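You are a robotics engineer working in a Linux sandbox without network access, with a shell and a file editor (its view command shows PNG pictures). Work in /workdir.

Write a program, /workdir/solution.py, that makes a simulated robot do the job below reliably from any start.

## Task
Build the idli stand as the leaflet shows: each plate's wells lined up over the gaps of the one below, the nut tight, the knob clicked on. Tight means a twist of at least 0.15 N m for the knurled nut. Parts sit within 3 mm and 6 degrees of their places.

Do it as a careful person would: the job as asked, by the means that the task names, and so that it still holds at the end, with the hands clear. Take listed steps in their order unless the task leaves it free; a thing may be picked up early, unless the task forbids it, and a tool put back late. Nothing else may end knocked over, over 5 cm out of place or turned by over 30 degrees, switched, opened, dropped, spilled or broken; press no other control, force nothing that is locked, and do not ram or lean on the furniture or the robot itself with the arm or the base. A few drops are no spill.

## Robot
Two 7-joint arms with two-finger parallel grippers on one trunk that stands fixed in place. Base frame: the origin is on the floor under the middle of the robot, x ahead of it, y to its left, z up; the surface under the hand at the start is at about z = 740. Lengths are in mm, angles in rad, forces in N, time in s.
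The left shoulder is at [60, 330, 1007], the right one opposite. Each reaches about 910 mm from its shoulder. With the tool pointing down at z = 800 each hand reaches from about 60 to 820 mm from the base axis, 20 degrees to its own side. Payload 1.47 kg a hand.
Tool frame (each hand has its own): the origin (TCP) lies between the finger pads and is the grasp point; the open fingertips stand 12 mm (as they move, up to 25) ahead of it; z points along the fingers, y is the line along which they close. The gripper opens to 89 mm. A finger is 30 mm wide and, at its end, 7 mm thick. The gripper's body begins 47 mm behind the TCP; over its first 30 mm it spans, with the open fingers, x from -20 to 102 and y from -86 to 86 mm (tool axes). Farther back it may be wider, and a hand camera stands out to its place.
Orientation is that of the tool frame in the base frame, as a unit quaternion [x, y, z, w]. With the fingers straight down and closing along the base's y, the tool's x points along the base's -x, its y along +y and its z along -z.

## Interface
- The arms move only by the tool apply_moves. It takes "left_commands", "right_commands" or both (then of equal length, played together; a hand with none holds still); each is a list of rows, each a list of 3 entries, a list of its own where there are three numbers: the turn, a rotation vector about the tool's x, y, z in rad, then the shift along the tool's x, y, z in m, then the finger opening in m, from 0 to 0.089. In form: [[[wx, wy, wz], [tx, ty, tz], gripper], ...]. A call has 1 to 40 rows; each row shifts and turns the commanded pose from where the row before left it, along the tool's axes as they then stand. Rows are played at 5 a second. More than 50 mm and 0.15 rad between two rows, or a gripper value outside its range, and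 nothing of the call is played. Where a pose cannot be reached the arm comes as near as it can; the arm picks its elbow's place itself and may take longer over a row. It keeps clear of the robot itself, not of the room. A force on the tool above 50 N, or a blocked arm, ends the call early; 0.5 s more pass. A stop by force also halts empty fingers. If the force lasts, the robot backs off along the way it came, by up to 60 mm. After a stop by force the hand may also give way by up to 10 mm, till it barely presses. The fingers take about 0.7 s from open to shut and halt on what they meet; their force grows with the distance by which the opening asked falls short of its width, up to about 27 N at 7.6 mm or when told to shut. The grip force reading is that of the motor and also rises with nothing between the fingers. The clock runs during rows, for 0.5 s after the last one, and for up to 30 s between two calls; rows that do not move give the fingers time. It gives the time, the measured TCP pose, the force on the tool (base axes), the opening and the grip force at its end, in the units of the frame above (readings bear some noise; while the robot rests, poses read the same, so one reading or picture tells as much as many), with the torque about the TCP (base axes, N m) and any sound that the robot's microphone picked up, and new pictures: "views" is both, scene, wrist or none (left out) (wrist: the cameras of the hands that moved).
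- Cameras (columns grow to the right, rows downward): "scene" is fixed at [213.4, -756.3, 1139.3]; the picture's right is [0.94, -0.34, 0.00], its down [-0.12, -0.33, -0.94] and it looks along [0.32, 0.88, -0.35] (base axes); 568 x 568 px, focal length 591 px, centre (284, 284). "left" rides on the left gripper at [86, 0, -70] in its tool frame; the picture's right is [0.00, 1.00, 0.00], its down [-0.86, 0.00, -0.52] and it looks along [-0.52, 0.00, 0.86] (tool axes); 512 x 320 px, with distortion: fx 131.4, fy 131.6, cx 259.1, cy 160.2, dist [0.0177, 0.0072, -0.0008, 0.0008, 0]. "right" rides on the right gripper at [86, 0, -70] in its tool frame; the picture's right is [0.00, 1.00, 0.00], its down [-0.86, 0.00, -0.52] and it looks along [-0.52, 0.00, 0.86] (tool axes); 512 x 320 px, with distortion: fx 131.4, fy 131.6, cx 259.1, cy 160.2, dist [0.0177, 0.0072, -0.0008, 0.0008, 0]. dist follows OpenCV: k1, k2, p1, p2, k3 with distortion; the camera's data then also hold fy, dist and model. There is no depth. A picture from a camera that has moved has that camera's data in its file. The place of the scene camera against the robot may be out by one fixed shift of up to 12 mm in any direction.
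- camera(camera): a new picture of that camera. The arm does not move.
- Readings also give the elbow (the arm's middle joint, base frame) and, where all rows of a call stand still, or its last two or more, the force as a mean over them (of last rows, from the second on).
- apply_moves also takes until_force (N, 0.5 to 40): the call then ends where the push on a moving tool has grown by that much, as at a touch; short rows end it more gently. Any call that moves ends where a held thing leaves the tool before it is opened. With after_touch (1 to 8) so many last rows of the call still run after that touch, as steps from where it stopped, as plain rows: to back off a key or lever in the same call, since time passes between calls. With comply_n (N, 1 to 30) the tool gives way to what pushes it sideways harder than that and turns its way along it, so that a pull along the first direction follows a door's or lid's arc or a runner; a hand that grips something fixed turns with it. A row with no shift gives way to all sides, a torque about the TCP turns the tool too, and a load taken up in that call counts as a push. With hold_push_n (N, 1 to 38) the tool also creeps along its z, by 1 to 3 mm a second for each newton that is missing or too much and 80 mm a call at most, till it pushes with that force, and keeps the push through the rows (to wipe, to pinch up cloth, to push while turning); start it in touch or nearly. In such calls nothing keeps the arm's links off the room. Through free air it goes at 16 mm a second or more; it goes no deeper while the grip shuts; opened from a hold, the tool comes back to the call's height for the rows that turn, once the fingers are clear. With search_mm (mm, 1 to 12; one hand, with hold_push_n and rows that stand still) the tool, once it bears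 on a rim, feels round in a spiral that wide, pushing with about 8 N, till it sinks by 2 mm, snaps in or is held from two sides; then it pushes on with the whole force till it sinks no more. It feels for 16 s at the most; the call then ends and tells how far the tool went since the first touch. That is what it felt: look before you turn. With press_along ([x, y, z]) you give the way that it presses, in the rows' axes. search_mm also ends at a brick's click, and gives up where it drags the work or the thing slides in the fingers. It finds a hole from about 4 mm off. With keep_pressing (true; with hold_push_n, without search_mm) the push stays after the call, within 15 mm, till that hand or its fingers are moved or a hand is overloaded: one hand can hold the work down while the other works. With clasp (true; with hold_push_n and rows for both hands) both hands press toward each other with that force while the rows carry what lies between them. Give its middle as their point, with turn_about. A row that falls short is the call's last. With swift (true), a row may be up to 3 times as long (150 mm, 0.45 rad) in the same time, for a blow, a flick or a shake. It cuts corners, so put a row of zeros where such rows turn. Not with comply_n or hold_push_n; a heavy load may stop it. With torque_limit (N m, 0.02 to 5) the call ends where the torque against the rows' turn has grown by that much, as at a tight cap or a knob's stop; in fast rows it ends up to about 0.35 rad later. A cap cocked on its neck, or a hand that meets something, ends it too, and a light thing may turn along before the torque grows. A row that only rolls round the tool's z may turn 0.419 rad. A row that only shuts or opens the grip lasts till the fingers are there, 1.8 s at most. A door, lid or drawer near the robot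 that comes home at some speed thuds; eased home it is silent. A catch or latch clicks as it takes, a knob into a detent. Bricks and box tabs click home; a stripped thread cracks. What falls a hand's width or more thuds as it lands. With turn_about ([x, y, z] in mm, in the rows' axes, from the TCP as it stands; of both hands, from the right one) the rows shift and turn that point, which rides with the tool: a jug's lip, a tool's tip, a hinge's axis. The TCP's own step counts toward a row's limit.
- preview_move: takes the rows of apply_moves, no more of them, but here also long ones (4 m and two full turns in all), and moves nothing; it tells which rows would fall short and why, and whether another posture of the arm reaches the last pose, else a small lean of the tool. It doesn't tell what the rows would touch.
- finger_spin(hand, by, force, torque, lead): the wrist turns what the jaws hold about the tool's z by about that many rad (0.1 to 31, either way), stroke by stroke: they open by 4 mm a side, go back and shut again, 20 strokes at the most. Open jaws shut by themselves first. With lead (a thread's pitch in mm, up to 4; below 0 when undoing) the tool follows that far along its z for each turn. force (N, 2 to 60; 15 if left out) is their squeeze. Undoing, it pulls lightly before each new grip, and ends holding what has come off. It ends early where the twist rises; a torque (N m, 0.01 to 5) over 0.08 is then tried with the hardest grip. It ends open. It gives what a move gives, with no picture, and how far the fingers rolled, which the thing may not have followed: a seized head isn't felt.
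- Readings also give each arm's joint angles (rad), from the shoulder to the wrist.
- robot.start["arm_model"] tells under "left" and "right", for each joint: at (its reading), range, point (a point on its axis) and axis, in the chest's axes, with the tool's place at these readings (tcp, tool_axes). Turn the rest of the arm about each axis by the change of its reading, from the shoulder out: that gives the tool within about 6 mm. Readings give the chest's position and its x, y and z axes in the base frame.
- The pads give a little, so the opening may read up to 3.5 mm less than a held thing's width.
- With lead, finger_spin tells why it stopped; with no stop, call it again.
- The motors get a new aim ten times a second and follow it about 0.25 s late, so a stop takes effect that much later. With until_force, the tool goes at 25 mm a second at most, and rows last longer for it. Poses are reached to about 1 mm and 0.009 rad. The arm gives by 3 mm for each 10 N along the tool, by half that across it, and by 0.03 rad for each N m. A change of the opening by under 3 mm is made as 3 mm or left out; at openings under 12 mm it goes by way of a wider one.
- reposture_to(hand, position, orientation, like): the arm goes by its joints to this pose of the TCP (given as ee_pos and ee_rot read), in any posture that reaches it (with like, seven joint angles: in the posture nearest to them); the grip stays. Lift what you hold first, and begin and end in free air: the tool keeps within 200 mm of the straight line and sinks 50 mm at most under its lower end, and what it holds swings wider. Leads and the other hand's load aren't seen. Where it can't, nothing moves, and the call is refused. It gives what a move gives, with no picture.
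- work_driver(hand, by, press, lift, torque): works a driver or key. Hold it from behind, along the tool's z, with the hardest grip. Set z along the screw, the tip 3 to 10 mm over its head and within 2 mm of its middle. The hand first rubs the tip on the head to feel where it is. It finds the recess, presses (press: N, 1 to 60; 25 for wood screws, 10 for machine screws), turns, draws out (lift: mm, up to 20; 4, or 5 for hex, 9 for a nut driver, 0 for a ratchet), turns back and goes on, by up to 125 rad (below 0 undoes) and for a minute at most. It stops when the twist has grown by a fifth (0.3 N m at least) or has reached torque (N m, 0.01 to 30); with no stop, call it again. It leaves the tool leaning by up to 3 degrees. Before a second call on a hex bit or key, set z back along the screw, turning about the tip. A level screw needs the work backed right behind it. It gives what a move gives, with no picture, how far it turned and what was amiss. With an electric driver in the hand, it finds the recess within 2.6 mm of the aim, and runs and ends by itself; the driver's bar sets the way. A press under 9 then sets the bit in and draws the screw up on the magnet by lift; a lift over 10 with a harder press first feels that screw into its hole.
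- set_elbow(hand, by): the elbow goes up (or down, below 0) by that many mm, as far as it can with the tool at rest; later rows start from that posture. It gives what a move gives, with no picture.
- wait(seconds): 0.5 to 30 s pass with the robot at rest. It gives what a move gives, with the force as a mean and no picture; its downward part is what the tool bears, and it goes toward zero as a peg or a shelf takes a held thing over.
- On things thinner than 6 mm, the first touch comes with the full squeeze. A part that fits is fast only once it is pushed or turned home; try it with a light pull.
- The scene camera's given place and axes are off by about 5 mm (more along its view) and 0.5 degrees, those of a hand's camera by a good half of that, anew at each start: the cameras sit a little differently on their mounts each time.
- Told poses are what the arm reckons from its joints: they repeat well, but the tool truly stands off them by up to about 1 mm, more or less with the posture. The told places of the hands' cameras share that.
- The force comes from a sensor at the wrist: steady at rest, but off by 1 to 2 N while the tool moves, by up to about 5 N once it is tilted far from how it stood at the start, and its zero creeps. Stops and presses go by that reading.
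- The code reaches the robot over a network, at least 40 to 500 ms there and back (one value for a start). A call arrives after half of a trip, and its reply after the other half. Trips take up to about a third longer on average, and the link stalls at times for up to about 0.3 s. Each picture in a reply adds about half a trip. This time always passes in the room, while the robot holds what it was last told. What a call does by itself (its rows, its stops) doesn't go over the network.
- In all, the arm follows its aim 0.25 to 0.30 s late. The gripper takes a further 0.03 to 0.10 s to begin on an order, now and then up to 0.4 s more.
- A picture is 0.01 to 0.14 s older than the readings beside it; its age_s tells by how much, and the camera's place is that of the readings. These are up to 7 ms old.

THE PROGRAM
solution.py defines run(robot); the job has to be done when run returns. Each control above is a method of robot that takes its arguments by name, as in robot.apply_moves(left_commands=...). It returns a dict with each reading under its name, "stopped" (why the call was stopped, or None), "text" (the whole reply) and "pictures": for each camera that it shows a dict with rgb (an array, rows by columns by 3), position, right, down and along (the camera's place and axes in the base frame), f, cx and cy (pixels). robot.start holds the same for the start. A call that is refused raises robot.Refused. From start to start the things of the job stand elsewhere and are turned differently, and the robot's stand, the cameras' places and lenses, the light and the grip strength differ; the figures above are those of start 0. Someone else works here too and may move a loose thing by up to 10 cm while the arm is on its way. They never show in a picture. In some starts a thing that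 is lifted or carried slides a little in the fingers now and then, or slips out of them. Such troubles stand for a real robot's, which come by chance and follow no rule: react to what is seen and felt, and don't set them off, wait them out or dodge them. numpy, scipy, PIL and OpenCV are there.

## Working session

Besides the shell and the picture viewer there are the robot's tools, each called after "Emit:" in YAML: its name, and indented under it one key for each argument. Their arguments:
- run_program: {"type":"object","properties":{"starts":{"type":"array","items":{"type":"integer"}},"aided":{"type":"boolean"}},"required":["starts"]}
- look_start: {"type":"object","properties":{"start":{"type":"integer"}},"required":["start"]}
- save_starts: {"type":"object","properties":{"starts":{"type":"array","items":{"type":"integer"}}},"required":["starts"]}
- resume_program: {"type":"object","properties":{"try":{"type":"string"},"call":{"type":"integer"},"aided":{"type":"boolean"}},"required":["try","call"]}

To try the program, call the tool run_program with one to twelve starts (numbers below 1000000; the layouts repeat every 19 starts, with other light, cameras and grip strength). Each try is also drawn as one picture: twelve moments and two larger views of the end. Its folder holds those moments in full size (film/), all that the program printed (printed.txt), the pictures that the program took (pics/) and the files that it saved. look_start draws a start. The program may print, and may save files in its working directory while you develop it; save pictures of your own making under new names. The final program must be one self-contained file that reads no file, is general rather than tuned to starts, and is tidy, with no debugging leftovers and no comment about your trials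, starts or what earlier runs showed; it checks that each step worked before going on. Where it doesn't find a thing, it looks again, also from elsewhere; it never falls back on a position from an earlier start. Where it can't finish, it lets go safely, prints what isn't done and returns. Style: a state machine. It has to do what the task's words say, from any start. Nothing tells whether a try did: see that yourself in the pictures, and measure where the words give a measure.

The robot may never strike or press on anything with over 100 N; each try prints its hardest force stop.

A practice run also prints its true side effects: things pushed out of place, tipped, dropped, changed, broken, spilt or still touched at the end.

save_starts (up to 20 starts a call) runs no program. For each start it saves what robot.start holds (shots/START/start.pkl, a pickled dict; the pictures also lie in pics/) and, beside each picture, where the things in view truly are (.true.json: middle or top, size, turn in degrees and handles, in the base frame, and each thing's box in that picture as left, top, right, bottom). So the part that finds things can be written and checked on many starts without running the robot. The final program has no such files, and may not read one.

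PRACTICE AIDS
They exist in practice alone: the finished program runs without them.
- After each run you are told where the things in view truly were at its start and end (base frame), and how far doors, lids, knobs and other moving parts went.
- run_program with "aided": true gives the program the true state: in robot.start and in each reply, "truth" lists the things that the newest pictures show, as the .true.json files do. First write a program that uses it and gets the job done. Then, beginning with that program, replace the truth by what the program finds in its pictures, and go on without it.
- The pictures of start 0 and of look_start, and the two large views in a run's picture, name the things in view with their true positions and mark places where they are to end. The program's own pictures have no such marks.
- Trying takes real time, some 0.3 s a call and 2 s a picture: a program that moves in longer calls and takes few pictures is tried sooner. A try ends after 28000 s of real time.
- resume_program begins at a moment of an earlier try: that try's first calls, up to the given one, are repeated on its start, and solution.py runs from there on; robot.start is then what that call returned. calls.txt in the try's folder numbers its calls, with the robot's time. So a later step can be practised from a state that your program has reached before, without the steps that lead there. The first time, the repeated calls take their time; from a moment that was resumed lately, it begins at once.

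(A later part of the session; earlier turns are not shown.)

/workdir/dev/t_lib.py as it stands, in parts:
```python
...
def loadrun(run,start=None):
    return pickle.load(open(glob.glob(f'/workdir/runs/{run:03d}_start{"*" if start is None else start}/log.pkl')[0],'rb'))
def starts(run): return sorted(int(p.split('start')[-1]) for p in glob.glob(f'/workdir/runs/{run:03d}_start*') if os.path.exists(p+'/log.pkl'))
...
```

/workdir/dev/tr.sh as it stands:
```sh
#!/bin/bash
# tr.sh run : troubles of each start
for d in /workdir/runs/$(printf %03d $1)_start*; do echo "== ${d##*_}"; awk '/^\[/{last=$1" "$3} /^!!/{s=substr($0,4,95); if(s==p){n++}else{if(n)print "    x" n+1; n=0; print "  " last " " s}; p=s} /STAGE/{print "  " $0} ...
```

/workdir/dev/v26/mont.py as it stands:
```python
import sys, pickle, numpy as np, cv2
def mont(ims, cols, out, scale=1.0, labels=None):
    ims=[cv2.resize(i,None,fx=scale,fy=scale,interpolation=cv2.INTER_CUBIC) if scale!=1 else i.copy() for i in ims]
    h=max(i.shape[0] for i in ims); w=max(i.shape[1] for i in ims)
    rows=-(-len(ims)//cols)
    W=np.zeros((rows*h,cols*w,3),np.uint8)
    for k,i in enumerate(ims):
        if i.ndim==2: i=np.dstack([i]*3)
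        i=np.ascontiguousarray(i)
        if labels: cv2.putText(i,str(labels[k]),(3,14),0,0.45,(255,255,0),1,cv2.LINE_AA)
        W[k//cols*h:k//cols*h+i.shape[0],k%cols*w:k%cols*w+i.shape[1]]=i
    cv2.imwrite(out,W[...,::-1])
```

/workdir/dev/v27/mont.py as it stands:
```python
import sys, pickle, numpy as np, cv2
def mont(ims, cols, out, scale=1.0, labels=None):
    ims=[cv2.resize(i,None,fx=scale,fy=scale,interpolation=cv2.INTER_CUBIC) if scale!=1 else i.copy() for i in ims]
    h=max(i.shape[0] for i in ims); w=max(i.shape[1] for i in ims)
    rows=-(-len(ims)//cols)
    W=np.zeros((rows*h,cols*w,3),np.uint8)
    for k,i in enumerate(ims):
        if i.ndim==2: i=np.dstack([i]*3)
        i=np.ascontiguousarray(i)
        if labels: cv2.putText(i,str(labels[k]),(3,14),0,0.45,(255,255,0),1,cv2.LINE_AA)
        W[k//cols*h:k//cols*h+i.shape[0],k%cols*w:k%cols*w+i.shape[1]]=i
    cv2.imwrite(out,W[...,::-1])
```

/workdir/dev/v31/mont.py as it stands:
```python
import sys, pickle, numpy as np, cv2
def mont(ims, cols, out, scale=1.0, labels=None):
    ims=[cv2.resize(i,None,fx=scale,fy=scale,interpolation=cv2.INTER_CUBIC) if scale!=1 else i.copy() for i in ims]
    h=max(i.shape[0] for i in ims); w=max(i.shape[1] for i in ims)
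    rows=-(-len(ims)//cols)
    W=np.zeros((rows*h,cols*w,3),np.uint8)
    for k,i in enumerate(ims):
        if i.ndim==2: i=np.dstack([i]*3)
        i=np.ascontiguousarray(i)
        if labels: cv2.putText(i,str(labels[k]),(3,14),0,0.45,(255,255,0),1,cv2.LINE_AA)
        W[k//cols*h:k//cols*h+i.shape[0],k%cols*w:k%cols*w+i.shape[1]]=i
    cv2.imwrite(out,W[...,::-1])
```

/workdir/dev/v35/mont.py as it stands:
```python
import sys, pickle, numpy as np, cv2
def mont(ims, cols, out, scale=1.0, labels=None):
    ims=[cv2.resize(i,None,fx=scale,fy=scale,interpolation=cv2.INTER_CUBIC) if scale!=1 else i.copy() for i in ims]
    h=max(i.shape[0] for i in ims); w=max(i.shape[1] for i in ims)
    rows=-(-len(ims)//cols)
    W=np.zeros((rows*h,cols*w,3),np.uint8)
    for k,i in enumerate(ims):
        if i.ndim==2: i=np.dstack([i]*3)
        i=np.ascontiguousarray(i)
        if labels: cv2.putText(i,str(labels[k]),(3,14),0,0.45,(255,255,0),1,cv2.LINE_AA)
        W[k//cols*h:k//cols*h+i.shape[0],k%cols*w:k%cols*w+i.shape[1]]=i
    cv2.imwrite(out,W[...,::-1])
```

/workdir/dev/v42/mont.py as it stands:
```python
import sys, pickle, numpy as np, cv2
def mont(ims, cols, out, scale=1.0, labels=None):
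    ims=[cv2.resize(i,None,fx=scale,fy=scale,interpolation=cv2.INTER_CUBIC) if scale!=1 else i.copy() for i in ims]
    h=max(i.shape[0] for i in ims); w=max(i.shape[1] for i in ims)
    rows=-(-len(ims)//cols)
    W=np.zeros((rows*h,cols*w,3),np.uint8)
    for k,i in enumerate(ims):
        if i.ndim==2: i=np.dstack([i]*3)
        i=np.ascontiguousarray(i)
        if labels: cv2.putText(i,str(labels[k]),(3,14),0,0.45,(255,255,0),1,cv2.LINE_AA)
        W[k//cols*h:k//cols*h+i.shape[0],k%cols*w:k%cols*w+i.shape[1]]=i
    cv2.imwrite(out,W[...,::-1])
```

```bash
cd /workdir/dev; export OMP_NUM_THREADS=1; cat > t_heard.py <<'E'
from t_lib import *
a=list(map(int,sys.argv[1:]))
for run,st in zip(a[::2],a[1::2]):
    L=loadrun(run,st); print('==',run,st)
    for e in L:
        if e.get('heard') or e.get('stopped') and 'push' not in e['stopped'] and 'touch' not in e['stopped']:
            s=[k[:-9] for k in e['kw'] if 'commands' in k]; s=s[0] if s else e['kw'].get('hand')
            print(e['call'],e['tag'],e['extra'].get('step'),s,e[s+'_ee_pos'],'op',e[s+'_opening'],'gf',e[s+'_gripper_force'],'|',str(e.get('heard'))[:70],'|',(e['stopped'] or '')[:70])
E
python3 t_heard.py 42 19 35 174 42 202 42 28; ./tr.sh 35 | sed -n '/start174/,/== start17[5-9]/p'; head -3 ../runs/042_start19/calls.txt
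```

```text
== 42 19
33 carry 0 right [525.3, 148.7, 988.1] op 0.0 gf 22.5 | thud | stopped in row 5 (right hand): the held thing left the tool; the comma
104 thread 0 right [567.3, 110.3, 959.6] op 20.6 gf 28.1 | None | stopped in row 13 (right hand): the force on the tool changed by as mu
109 thread 0 right [567.0, 110.8, 958.2] op 20.6 gf 27.9 | None | stopped in row 14 (right hand): the force on the tool changed by as mu
114 thread 0 right [570.3, 109.4, 960.6] op 20.6 gf 27.9 | None | stopped in row 13 (right hand): the force on the tool changed by as mu
119 thread 0 right [567.3, 109.5, 959.3] op 20.6 gf 27.4 | None | stopped in row 14 (right hand): the force on the tool changed by as mu
124 thread 0 right [567.7, 110.6, 959.6] op 20.6 gf 28.2 | None | stopped in row 12 (right hand): the force on the tool changed by as mu
132 seat 0 right [567.1, 109.8, 802.7] op 20.6 gf 27.6 | None | stopped in row 12 (right hand): the force on the tool changed by as mu
157 seat 1 right [567.2, 109.9, 808.5] op 18.5 gf 27.6 | None | stopped in row 12 (right hand): the force on the tool changed by as mu
181 seat 2 right [564.7, 110.5, 822.4] op 19.2 gf 28.1 | None | stopped in row 12 (right hand): the force on the tool changed by as mu
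211 seat 3 left [568.6, 110.7, 832.1] op 18.5 gf 28.0 | None | stopped in row 12 (left hand): the force on the tool changed by as muc
235 seat 4 left [566.4, 113.1, 846.0] op 20.6 gf 27.7 | None | stopped in row 12 (left hand): the force on the tool changed by as muc
260 seat 5 left [568.3, 112.8, 855.0] op 19.9 gf 27.7 | None | stopped in row 11 (left hand): the force on the tool changed by as muc
281 thread 6 left [568.1, 112.7, 949.2] op 20.6 gf 27.5 | None | stopped in row 19 (left hand): the force on the tool changed by as muc
284 seat 6 left [567.4, 113.6, 870.2] op 20.6 gf 27.7 | None | stopped in row 13 (left hand): the force on the tool changed by as muc
309 seat 7 left [566.8, 113.5, 879.0] op 18.5 gf 28.4 | None | stopped in row 14 (left hand): the force on the tool changed by as muc
333 thread 8 left [566.8, 109.1, 955.7] op 20.6 gf 28.0 | None | stopped in row 12 (left hand): the force on the tool changed by as muc
341 seat 8 left [564.7, 107.9, 894.5] op 20.6 gf 27.6 | None | stopped in row 13 (left hand): the force on the tool changed by as muc
357 grasp 9 right [565.6, -288.8, 783.6] op 33.9 gf 0.1 | None | stopped in row 5 (right hand): the force on the tool changed by as muc
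377 thread 9 right [568.6, 106.0, 953.1] op 19.9 gf 27.8 | None | stopped in row 12 (right hand): the force on the tool changed by as mu
385 seat 9 right [568.9, 107.0, 903.1] op 19.9 gf 27.8 | None | stopped in row 14 (right hand): the force on the tool changed by as mu
408 seat 10 right [567.7, 106.6, 918.9] op 20.6 gf 27.7 | None | stopped in row 11 (right hand): the force on the tool changed by as mu
423 carry 11 right [621.3, -24.3, 984.3] op 0.0 gf 22.7 | thud | stopped in row 10 (right hand): the held thing left the tool; the comm
479 grasp 11 right [607.2, -28.1, 786.1] op 41.6 gf 0.1 | None | stopped in row 4 (right hand): the force on the tool changed by as muc
494 carry 11 right [593.0, 41.1, 987.0] op 40.2 gf 0.0 | thud | 
582 thread 11 right [560.1, 136.9, 955.7] op 25.9 gf 28.5 | None | stopped in row 11 (right hand): the force on the tool changed by as mu
587 thread 11 right [561.1, 136.0, 954.8] op 25.9 gf 28.4 | None | stopped in row 12 (right hand): the force on the tool changed by as mu
618 set_down 11 right [453.9, -79.5, 776.2] op 25.5 gf 28.2 | None | stopped in row 16 (right hand): the force on the tool changed by as mu
700 seat 11 right [564.2, 125.5, 930.3] op 25.9 gf 27.9 | None | stopped in row 9 (right hand): the force on the tool changed by as muc
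721 screw 12 left [559.9, 138.9, 925.3] op 39.5 gf 0.1 | None | the twist at the wrist rose to the torque asked for
752 carry 12 right [576.4, 89.8, 1000.3] op 46.5 gf 0.2 | thud | 
818 set_down 12 right [412.9, -68.7, 785.3] op 32.9 gf 27.9 | None | stopped in row 17 (right hand): the force on the tool changed by as mu
846 seat 12 left [559.6, 135.1, 957.7] op 33.6 gf 28.1 | None | stopped in row 6 (left hand): the force on the tool changed by as much
847 click 12 left [559.0, 134.9, 956.3] op 33.6 gf 27.9 | snap | stopped in row 16 (left hand): the force on the tool changed by as muc
== 35 174
30 carry 0 right [571.4, -85.6, 989.9] op 0.0 gf 19.0 | thud | stopped in row 14 (right hand): the held thing left the tool; the comm
98 grasp 0 right [571.2, -87.1, 798.8] op 0.0 gf 19.1 | None | stopped in row 5 (right hand): the held thing left the tool; the comma
174 seat 0 right [631.7, 61.9, 924.5] op 20.7 gf 24.2 | None | stopped in row 20 (right hand): the force on the tool changed by as mu
181 seat 0 right [632.3, 63.4, 797.8] op 20.7 gf 23.9 | None | stopped in row 15 (right hand): the force on the tool changed by as mu
215 seat 1 left [632.1, 67.1, 923.3] op 18.9 gf 24.1 | None | stopped in row 20 (left hand): the force on the tool changed by as muc
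221 seat 1 left [632.0, 66.7, 806.3] op 18.4 gf 23.8 | None | stopped in row 15 (left hand): the force on the tool changed by as muc
248 seat 2 left [631.3, 65.6, 822.2] op 19.6 gf 24.4 | None | stopped in row 14 (left hand): the force on the tool changed by as muc
276 seat 3 left [631.3, 67.6, 831.7] op 18.9 gf 23.9 | None | stopped in row 14 (left hand): the force on the tool changed by as muc
293 carry 4 left [570.1, -82.7, 988.1] op 0.0 gf 19.3 | None | stopped in row 13 (left hand): the held thing left the tool; the comma
365 seat 4 right [628.7, 69.9, 846.1] op 19.2 gf 23.7 | None | stopped in row 15 (right hand): the force on the tool changed by as mu
398 seat 5 left [630.4, 68.9, 924.2] op 19.6 gf 23.6 | None | stopped in row 20 (left hand): the force on the tool changed by as muc
405 seat 5 left [631.0, 67.6, 856.1] op 18.9 gf 23.3 | None | stopped in row 11 (left hand): the force on the tool changed by as muc
427 seat 6 left [632.6, 68.0, 925.8] op 19.6 gf 24.1 | None | stopped in row 19 (left hand): the force on the tool changed by as muc
434 seat 6 left [632.6, 68.0, 870.5] op 19.6 gf 23.6 | None | stopped in row 12 (left hand): the force on the tool changed by as muc
465 seat 7 right [630.7, 62.6, 878.4] op 20.1 gf 23.2 | None | stopped in row 14 (right hand): the force on the tool changed by as mu
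482 carry 8 right [566.8, -77.6, 987.1] op 0.0 gf 18.8 | None | stopped in row 19 (right hand): the held thing left the tool; the comm
554 seat 8 right [627.1, 68.1, 942.2] op 20.7 gf 23.2 | None | stopped in row 6 (right hand): the force on the tool changed by as muc
561 seat 8 right [627.4, 68.2, 909.3] op 20.7 gf 23.8 | None | stopped in row 6 (right hand): the force on the tool changed by as muc
567 seat 8 right [627.0, 68.3, 893.3] op 20.7 gf 23.9 | None | stopped in row 15 (right hand): the force on the tool changed by as mu
631 set_down 9 right [569.6, -97.1, 775.9] op 18.9 gf 23.4 | None | stopped in row 18 (right hand): the force on the tool changed by as mu
656 seat 9 left [629.2, 65.8, 906.1] op 18.4 gf 24.1 | None | stopped in row 10 (left hand): the force on the tool changed by as muc
684 seat 10 right [631.4, 62.8, 917.9] op 20.7 gf 23.9 | None | stopped in row 13 (right hand): the force on the tool changed by as mu
784 seat 11 right [616.9, 67.1, 929.1] op 26.0 gf 23.9 | None | stopped in row 9 (right hand): the force on the tool changed by as muc
802 screw 12 left [631.5, 65.6, 927.1] op 39.6 gf 0.0 | None | the twist at the wrist rose to the torque asked for
920 set_down 12 right [541.8, -123.5, 777.1] op 33.7 gf 23.8 | None | stopped in row 14 (right hand): the force on the tool changed by as mu
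945 seat 12 right [631.7, 55.6, 951.6] op 33.2 gf 24.4 | None | stopped in row 10 (right hand): the force on the tool changed by as mu
946 click 12 right [631.6, 54.9, 950.4] op 33.2 gf 23.5 | snap | stopped in row 22 (right hand): the force on the tool changed by as mu
== 42 202
28 grasp 0 right [395.1, -70.6, 789.5] op 33.7 gf 0.1 | None | stopped in row 6 (right hand): the force on the tool changed by as muc
43 seat 0 right [516.1, 112.7, 798.9] op 19.2 gf 27.9 | None | stopped in row 13 (right hand): the force on the tool changed by as mu
68 seat 1 right [515.0, 112.4, 806.8] op 18.5 gf 28.5 | None | stopped in row 13 (right hand): the force on the tool changed by as mu
92 seat 2 right [511.1, 114.4, 925.1] op 20.7 gf 27.6 | None | stopped in row 19 (right hand): the force on the tool changed by as mu
100 seat 2 right [510.6, 114.0, 822.5] op 20.7 gf 27.6 | None | stopped in row 13 (right hand): the force on the tool changed by as mu
115 grasp 3 left [554.4, 235.2, 782.5] op 34.0 gf 0.0 | None | stopped in row 6 (left hand): the force on the tool changed by as much
130 seat 3 left [514.5, 115.3, 835.5] op 19.6 gf 28.2 | None | stopped in row 12 (left hand): the force on the tool changed by as muc
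154 seat 4 left [516.1, 116.7, 846.4] op 19.6 gf 28.0 | None | stopped in row 12 (left hand): the force on the tool changed by as muc
176 thread 5 left [513.4, 116.6, 952.1] op 20.0 gf 28.6 | None | stopped in row 11 (left hand): the force on the tool changed by as muc
184 seat 5 left [513.7, 116.2, 854.5] op 20.0 gf 28.1 | None | stopped in row 13 (left hand): the force on the tool changed by as muc
208 seat 6 left [514.0, 116.4, 870.4] op 20.7 gf 28.1 | None | stopped in row 12 (left hand): the force on the tool changed by as muc
233 seat 7 left [512.6, 117.2, 880.1] op 18.5 gf 28.1 | None | stopped in row 13 (left hand): the force on the tool changed by as muc
257 seat 8 left [514.4, 116.7, 894.4] op 20.7 gf 27.9 | None | stopped in row 13 (left hand): the force on the tool changed by as muc
282 thread 9 left [512.1, 111.4, 953.2] op 18.5 gf 27.8 | None | stopped in row 12 (left hand): the force on the tool changed by as muc
290 seat 9 left [510.7, 111.8, 904.1] op 18.5 gf 28.1 | None | stopped in row 10 (left hand): the force on the tool changed by as muc
366 seat 10 right [513.2, 109.4, 919.5] op 20.7 gf 28.0 | None | stopped in row 10 (right hand): the force on the tool changed by as mu
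381 carry 11 right [566.8, -21.6, 972.2] op 0.0 gf 18.7 | thud | stopped in row 10 (right hand): the held thing left the tool; the comm
436 grasp 11 right [569.9, -23.7, 789.5] op 0.0 gf 17.0 | None | stopped in row 5 (right hand): the held thing left the tool; the comma
508 seat 11 right [513.6, 110.1, 934.6] op 27.8 gf 28.3 | None | stopped in row 12 (right hand): the force on the tool changed by as mu
523 screw 12 right [513.3, 113.3, 926.9] op 39.2 gf 0.1 | None | the twist at the wrist rose to the torque asked for
567 thread 12 right [513.4, 111.0, 964.6] op 34.0 gf 27.7 | None | stopped in row 11 (right hand): the force on the tool changed by as mu
572 thread 12 right [513.3, 112.2, 965.1] op 34.0 gf 27.9 | None | stopped in row 13 (right hand): the force on the tool changed by as mu
577 thread 12 right [513.1, 110.6, 965.9] op 34.0 gf 27.9 | None | stopped in row 14 (right hand): the force on the tool changed by as mu
582 thread 12 right [514.1, 111.9, 965.0] op 34.0 gf 27.8 | None | stopped in row 14 (right hand): the force on the tool changed by as mu
587 thread 12 right [513.1, 112.7, 965.3] op 34.0 gf 27.8 | None | stopped in row 14 (right hand): the force on the tool changed by as mu
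593 seat 12 right [513.0, 111.8, 955.9] op 34.0 gf 27.8 | None | stopped in row 10 (right hand): the force on the tool changed by as mu
594 click 12 right [513.2, 112.3, 952.2] op 33.7 gf 27.9 | snap | stopped in row 23 (right hand): the force on the tool changed by as mu
== 42 28
36 seat 0 right [438.4, 65.6, 798.6] op 19.6 gf 27.7 | None | stopped in row 11 (right hand): the force on the tool changed by as mu
60 thread 1 right [442.4, 63.9, 951.7] op 18.5 gf 28.1 | None | stopped in row 14 (right hand): the force on the tool changed by as mu
68 seat 1 right [441.5, 64.8, 807.0] op 18.5 gf 27.8 | None | stopped in row 13 (right hand): the force on the tool changed by as mu
83 grasp 2 right [389.6, -111.4, 845.4] op 0.0 gf 22.4 | None | stopped in row 5 (right hand): the held thing left the tool; the comma
149 thread 2 right [438.4, 67.9, 956.0] op 19.1 gf 27.8 | None | stopped in row 9 (right hand): the force on the tool changed by as muc
154 thread 2 right [437.3, 68.2, 954.5] op 19.1 gf 27.8 | None | stopped in row 14 (right hand): the force on the tool changed by as mu
160 seat 2 right [436.8, 67.4, 926.0] op 19.1 gf 28.3 | None | stopped in row 19 (right hand): the force on the tool changed by as mu
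168 seat 2 right [436.8, 69.0, 822.4] op 19.1 gf 27.4 | None | stopped in row 11 (right hand): the force on the tool changed by as mu
200 thread 3 left [440.6, 69.7, 952.7] op 18.5 gf 27.7 | None | stopped in row 12 (left hand): the force on the tool changed by as muc
205 thread 3 left [441.1, 71.9, 954.6] op 18.5 gf 27.7 | None | stopped in row 11 (left hand): the force on the tool changed by as muc
210 thread 3 left [441.2, 68.5, 952.9] op 18.5 gf 27.9 | None | stopped in row 12 (left hand): the force on the tool changed by as muc
215 thread 3 left [439.6, 69.0, 951.1] op 18.5 gf 27.7 | None | stopped in row 15 (left hand): the force on the tool changed by as muc
221 seat 3 left [440.3, 68.1, 924.0] op 18.5 gf 27.7 | None | stopped in row 18 (left hand): the force on the tool changed by as muc
227 seat 3 left [440.6, 67.8, 831.5] op 18.5 gf 28.0 | None | stopped in row 10 (left hand): the force on the tool changed by as muc
249 thread 4 left [441.3, 70.7, 955.1] op 19.6 gf 28.1 | None | stopped in row 11 (left hand): the force on the tool changed by as muc
255 seat 4 left [441.1, 70.9, 925.4] op 19.6 gf 28.3 | None | stopped in row 19 (left hand): the force on the tool changed by as muc
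262 seat 4 left [440.9, 70.7, 846.4] op 19.6 gf 27.9 | None | stopped in row 10 (left hand): the force on the tool changed by as muc
295 seat 5 left [441.9, 69.3, 923.3] op 18.5 gf 27.8 | None | stopped in row 18 (left hand): the force on the tool changed by as muc
301 seat 5 left [441.8, 69.2, 855.3] op 18.5 gf 28.3 | None | stopped in row 12 (left hand): the force on the tool changed by as muc
311 grasp 6 left [395.5, 414.1, 789.7] op 33.7 gf 0.1 | None | stopped in row 6 (left hand): the force on the tool changed by as much
324 seat 6 left [443.3, 68.9, 926.4] op 20.9 gf 27.8 | None | stopped in row 19 (left hand): the force on the tool changed by as muc
332 seat 6 left [442.3, 69.3, 870.9] op 20.9 gf 28.0 | None | stopped in row 13 (left hand): the force on the tool changed by as muc
361 thread 7 right [440.6, 62.6, 948.8] op 20.0 gf 28.1 | None | stopped in row 18 (right hand): the force on the tool changed by as mu
364 seat 7 right [440.3, 62.6, 879.9] op 20.0 gf 27.8 | None | stopped in row 11 (right hand): the force on the tool changed by as mu
390 seat 8 right [437.4, 68.1, 894.6] op 19.6 gf 28.0 | None | stopped in row 14 (right hand): the force on the tool changed by as mu
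415 thread 9 left [440.3, 63.1, 952.6] op 18.5 gf 28.5 | None | stopped in row 13 (left hand): the force on the tool changed by as muc
423 seat 9 left [441.1, 62.7, 904.3] op 18.5 gf 27.9 | None | stopped in row 13 (left hand): the force on the tool changed by as muc
447 seat 10 left [436.9, 65.6, 919.5] op 20.9 gf 27.9 | None | stopped in row 11 (left hand): the force on the tool changed by as muc
466 grasp 11 right [741.1, -264.2, 789.0] op 0.0 gf 22.7 | None | stopped in row 1 (right hand): the held thing left the tool; the comma
533 carry 11 right [473.6, 27.4, 987.0] op 40.0 gf 0.0 | thud | 
636 thread 11 right [423.2, 53.0, 942.3] op 26.0 gf 27.8 | None | stopped in row 19 (right hand): the force on the tool changed by as mu
642 take_back 11 right [423.2, 53.0, 923.4] op 26.0 gf 28.1 | None | stopped in row 4 (right hand): the force on the tool changed by as muc
660 set_down 11 right [402.7, -115.3, 776.5] op 26.0 gf 28.1 | None | stopped in row 16 (right hand): the force on the tool changed by as mu
751 thread 11 left [422.6, 73.0, 945.2] op 26.0 gf 28.2 | None | stopped in row 19 (left hand): the force on the tool changed by as muc
754 seat 11 left [423.3, 73.4, 930.6] op 26.0 gf 27.9 | None | stopped in row 12 (left hand): the force on the tool changed by as muc
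769 screw 12 left [413.5, 63.2, 925.1] op 39.2 gf 0.1 | None | the twist at the wrist rose to the torque asked for
870 set_down 12 left [386.0, -116.0, 793.1] op 29.3 gf 27.8 | None | stopped in row 16 (left hand): the force on the tool changed by as muc
899 thread 12 left [422.5, 72.4, 966.7] op 31.9 gf 24.4 | None | stopped in row 10 (left hand): the force on the tool changed by as muc
904 thread 12 left [423.7, 73.2, 965.2] op 31.9 gf 24.7 | None | stopped in row 13 (left hand): the force on the tool changed by as muc
909 thread 12 left [421.8, 71.9, 966.5] op 31.9 gf 24.5 | None | stopped in row 11 (left hand): the force on the tool changed by as muc
914 thread 12 left [423.3, 72.3, 966.0] op 31.9 gf 24.7 | None | stopped in row 12 (left hand): the force on the tool changed by as muc
919 thread 12 left [421.7, 72.8, 966.7] op 31.9 gf 24.7 | None | stopped in row 10 (left hand): the force on the tool changed by as muc
924 thread 12 left [423.4, 71.7, 966.6] op 31.9 gf 24.6 | None | stopped in row 11 (left hand): the force on the tool changed by as muc
929 thread 12 left [422.8, 74.1, 966.0] op 31.9 gf 24.2 | None | stopped in row 13 (left hand): the force on the tool changed by as muc
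934 thread 12 left [424.1, 72.6, 965.7] op 31.9 gf 24.3 | None | stopped in row 12 (left hand): the force on the tool changed by as muc
939 thread 12 left [420.8, 72.4, 966.8] op 31.9 gf 24.8 | None | stopped in row 11 (left hand): the force on the tool changed by as muc
948 thread 12 left [423.3, 72.7, 965.8] op 31.9 gf 24.1 | None | stopped in row 13 (left hand): the force on the tool changed by as muc
953 thread 12 left [423.7, 73.2, 964.9] op 31.9 gf 24.3 | None | stopped in row 14 (left hand): the force on the tool changed by as muc
958 thread 12 left [422.0, 71.5, 966.7] op 31.9 gf 24.7 | None | stopped in row 12 (left hand): the force on the tool changed by as muc
963 thread 12 left [421.5, 72.8, 966.8] op 31.9 gf 24.5 | None | stopped in row 12 (left hand): the force on the tool changed by as muc
968 thread 12 left [423.3, 71.2, 966.7] op 31.9 gf 24.6 | None | stopped in row 11 (left hand): the force on the tool changed by as muc
973 thread 12 left [422.8, 73.6, 965.9] op 31.9 gf 24.8 | None | stopped in row 13 (left hand): the force on the tool changed by as muc
979 seat 12 left [424.3, 73.6, 956.8] op 31.9 gf 24.4 | None | stopped in row 10 (left hand): the force on the tool changed by as muc
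980 click 12 left [424.9, 74.4, 954.9] op 31.9 gf 24.1 | snap | stopped in row 13 (left hand): the force on the tool changed by as muc
== start174
  [0 c29 carry: the plate has left the fingers
  [0 c94 grasp: the plate has left the fingers
  [4 c292 carry: the plate has left the fingers
    x2
  [9 c570 choose: no spacer is in sight and in reach
  [9 t1444 c615 cpu1] choose spacer right [ 872.3 -217.9  746.5] cost 2.49 STAGE
  [11 c698 INJECT nut 50 of 142
  [11 c698 carry: the nut has left the fingers
  [12 c841 INJECT knob 149 of 145
  [12 c841 carry: the knob has left the fingers
  [12 c846 regrip: the knob is not on the rod
  [12 t2247 c905 cpu6] choose knob right [501.6  17.6 753.5] cost 0.86 STAGE
  [13 c949 The idli stand is built.
== start175
1 2.1 s reposture_to
2 3.9 s reposture_to
3 5.7 s reposture_to
```

```bash
cd /workdir/dev; export OMP_NUM_THREADS=1; cat > t_thud.py <<'E'
from t_lib import *
for run in range(int(sys.argv[1]),int(sys.argv[2])+1):
  for st in starts(run):
    try: L=loadrun(run,st)
    except Exception as x: continue
    for i,e in enumerate(L):
        if e.get('stopped') and 'left the tool' in e['stopped']:
            s=[k[:-9] for k in e['kw'] if 'commands' in k]; s=s[0] if s else e['kw'].get('hand')
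            th=any('thud' in str(x.get('heard')) for x in L[i:i+2])
            if e[s+'_ee_pos'][2]>880 and e['tag'] in('carry','grasp','set_down','thread'):
                print(run,st,e['call'],e['tag'],e['extra'].get('step'),e['extra'].get('kind'),s[0],e[s+'_ee_pos'],'rows',e['kw'].get(s+'_commands'),e['stopped'][11:17],'op',e[s+'_opening'],'THUD' if th else '','v' if e['kw'].get('views') else '','dt %.1f'%(L[i+1]['clock']-e['clock']),'end',L[-1]['extra'].get('step'))
E
python3 t_thud.py 24 42
```

```text
25 127 151 carry 2 plate l [548.8, 85.6, 913.0] rows 18 row 13 op 0.0   dt 1.7 end 7
27 151 350 carry 7 spacer l [538.1, 135.6, 987.2] rows 24 row 24 op 0.0 THUD  dt 1.6 end 9
30 151 743 thread 10 hood r [458.1, -7.7, 965.0] rows 4 row 4  op 0.0   dt 1.4 end 13
31 154 312 carry 9 spacer l [584.7, 81.3, 984.9] rows 24 row 23 op 0.0 THUD  dt 1.7 end 11
35 174 30 carry 0 plate r [571.4, -85.6, 989.9] rows 14 row 14 op 0.0 THUD  dt 1.6 end 13
35 174 293 carry 4 plate l [570.1, -82.7, 988.1] rows 14 row 13 op 0.0   dt 1.6 end 13
35 174 482 carry 8 plate r [566.8, -77.6, 987.1] rows 20 row 19 op 0.0   dt 1.6 end 13
35 177 274 carry 6 plate l [539.9, 147.5, 990.3] rows 9 row 9  op 0.0  v dt 2.0 end 12
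35 177 468 carry 8 plate l [536.1, 151.8, 987.9] rows 9 row 7  op 0.0  v dt 2.0 end 12
35 177 750 carry 12 knob r [594.7, 7.7, 978.2] rows 23 row 21 op 0.0 THUD  dt 1.9 end 12
35 178 35 carry 0 plate r [464.4, 11.7, 905.8] rows 12 row 7  op 0.0   dt 1.7 end 12
35 181 29 carry 0 plate r [548.5, 111.6, 979.3] rows 14 row 12 op 0.0 THUD  dt 1.5 end 9
35 184 280 thread 6 plate l [660.6, 203.1, 964.2] rows 4 row 4  op 0.0   dt 1.4 end 12
35 184 313 carry 7 spacer l [712.6, 330.8, 951.2] rows 14 row 11 op 0.0 THUD  dt 1.4 end 12
38 174 486 carry 12 knob r [683.7, -75.2, 999.2] rows 24 row 24 op 1.5 THUD  dt 1.7 end 12
38 181 428 carry 12 knob r [713.5, -132.1, 999.0] rows 22 row 21 op 0.0 THUD  dt 1.5 end 13
38 195 237 thread 4 plate l [436.4, 102.6, 987.0] rows 3 row 1  op 0.0   dt 1.5 end 13
38 196 334 carry 8 plate l [536.6, 146.0, 988.8] rows 9 row 7  op 0.0  v dt 1.5 end 13
38 202 271 carry 8 plate l [514.4, 105.9, 988.4] rows 9 row 9  op 0.0  v dt 1.6 end 13
39 9 27 carry 0 plate r [376.7, 211.8, 943.0] rows 12 row 8  op 0.0 THUD  dt 1.6 end 3
39 10 42 thread 0 plate r [660.7, 1.5, 965.0] rows 4 row 4  op 0.0 THUD  dt 1.9 end 3
40 1 153 thread 4 plate l [481.4, 58.1, 952.3] rows 19 row 17 op 0.0   dt 1.4 end 6
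40 1 181 carry 5 spacer l [577.2, 157.5, 906.6] rows 14 row 9  op 0.0   dt 1.2 end 6
40 1 238 carry 5 spacer r [483.6, -88.1, 939.4] rows 24 row 20 op 0.0 THUD  dt 1.5 end 6
40 2 463 set_down 8 plate r [514.2, -47.6, 913.5] rows 3 row 3  op 0.0   dt 8.8 end 10
40 9 116 carry 1 spacer r [510.7, -8.0, 897.0] rows 14 row 8  op 0.0   dt 1.8 end 9
40 13 33 carry 0 plate r [659.2, 196.7, 989.0] rows 9 row 8  op 0.0 THUD v dt 1.9 end 8
40 14 503 carry 6 plate l [643.8, 319.8, 890.3] rows 16 row 10 op 0.0   dt 1.5 end 7
41 3 118 thread 2 plate l [630.8, 62.7, 964.3] rows 4 row 4  op 0.0   dt 1.4 end 9
41 3 305 carry 6 plate l [635.5, 226.6, 988.7] rows 16 row 16 op 0.0 THUD  dt 1.4 end 9
42 19 33 carry 0 plate r [525.3, 148.7, 988.1] rows 9 row 5  op 0.0 THUD v dt 1.9 end 13
42 19 423 carry 11 nut r [621.3, -24.3, 984.3] rows 12 row 10 op 0.0 THUD  dt 1.8 end 13
42 26 695 carry 11 nut l [531.3, 90.8, 983.5] rows 10 row 5  op 0.0 THUD v dt 1.8 end 13
42 26 762 carry 11 nut r [523.5, 16.8, 921.0] rows 12 row 8  op 0.0   dt 1.6 end 13
42 202 381 carry 11 nut r [566.8, -21.6, 972.2] rows 12 row 10 op 0.0 THUD  dt 1.5 end 13
```

```bash
cd /workdir/dev; ls; cat build.sh; wc -l m*.py; diff -rq . v42 | grep -v '^Only' | head
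```

```text
base.py
build.sh
cam0.py
d_cam.py
d_fall.py
d_job1.py
d_job2.py
d_job3.py
d_job4.py
d_job5.py
d_job6.py
d_log.py
d_model.py
d_run.py
d_util.py
e1.py
e2.py
e3.py
e4.py
ed.py
kin0.py
m0_head.py
m1_arm.py
m2_hand.py
m3_find.py
m3_fit.py
m3_shape.py
m3_view.py
m4_plan.py
m5_job.py
m6_run.py
mont.py
resume.py
t_al.py
t_aside.py
t_bias.py
t_cal.py
t_cal2.py
t_cal3.py
t_choose.py
t_clip.py
t_col.py
t_cres.py
t_disc.py
t_drop.py
t_fall.py
t_find.py
t_ground.py
t_heard.py
t_held.py
t_hold.py
t_ik.py
t_k.py
t_lay.py
t_lib.py
t_log.py
t_lower.py
t_map.py
t_moved.py
t_near.py
t_nut.py
t_odd.py
t_odd2.py
t_odd3.py
t_odd4.py
t_p.py
t_part.py
t_pics.py
t_plan.py
t_plan2.py
t_probes.py
t_rims.py
t_rod.py
t_rod2.py
t_shape.py
t_show.py
t_side.py
t_slip.py
t_sliver.py
t_small.py
t_smallset.py
t_smallshow.py
t_start.py
t_sup.py
t_survey.py
t_thud.py
t_tight.py
t_tmp.py
t_tmp2.py
t_top.py
t_v.py
t_why.py
t_yaw.py
t_zoom.py
tr.sh
v18
v20
v26
v27
v31
v35
v38
v42
x_rims.py
#!/bin/bash
# build.sh dev | final
cd /workdir/dev; M="m0_head.py m1_arm.py m3_view.py m3_fit.py m3_shape.py m3_find.py m2_hand.py m4_plan.py m5_job.py"
if [ "$1" = final ]; then cat $M m6_run.py > ../solution.py; else cat $M d_log.py ${2:-d_run.py} > ../solution.py; fi; python3 -m py_compile ../solution.py
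   138 m0_head.py
   118 m1_arm.py
   133 m2_hand.py
   273 m3_find.py
   103 m3_fit.py
   156 m3_shape.py
    71 m3_view.py
   726 m4_plan.py
   606 m5_job.py
     4 m6_run.py
    12 mont.py
  2340 total
```

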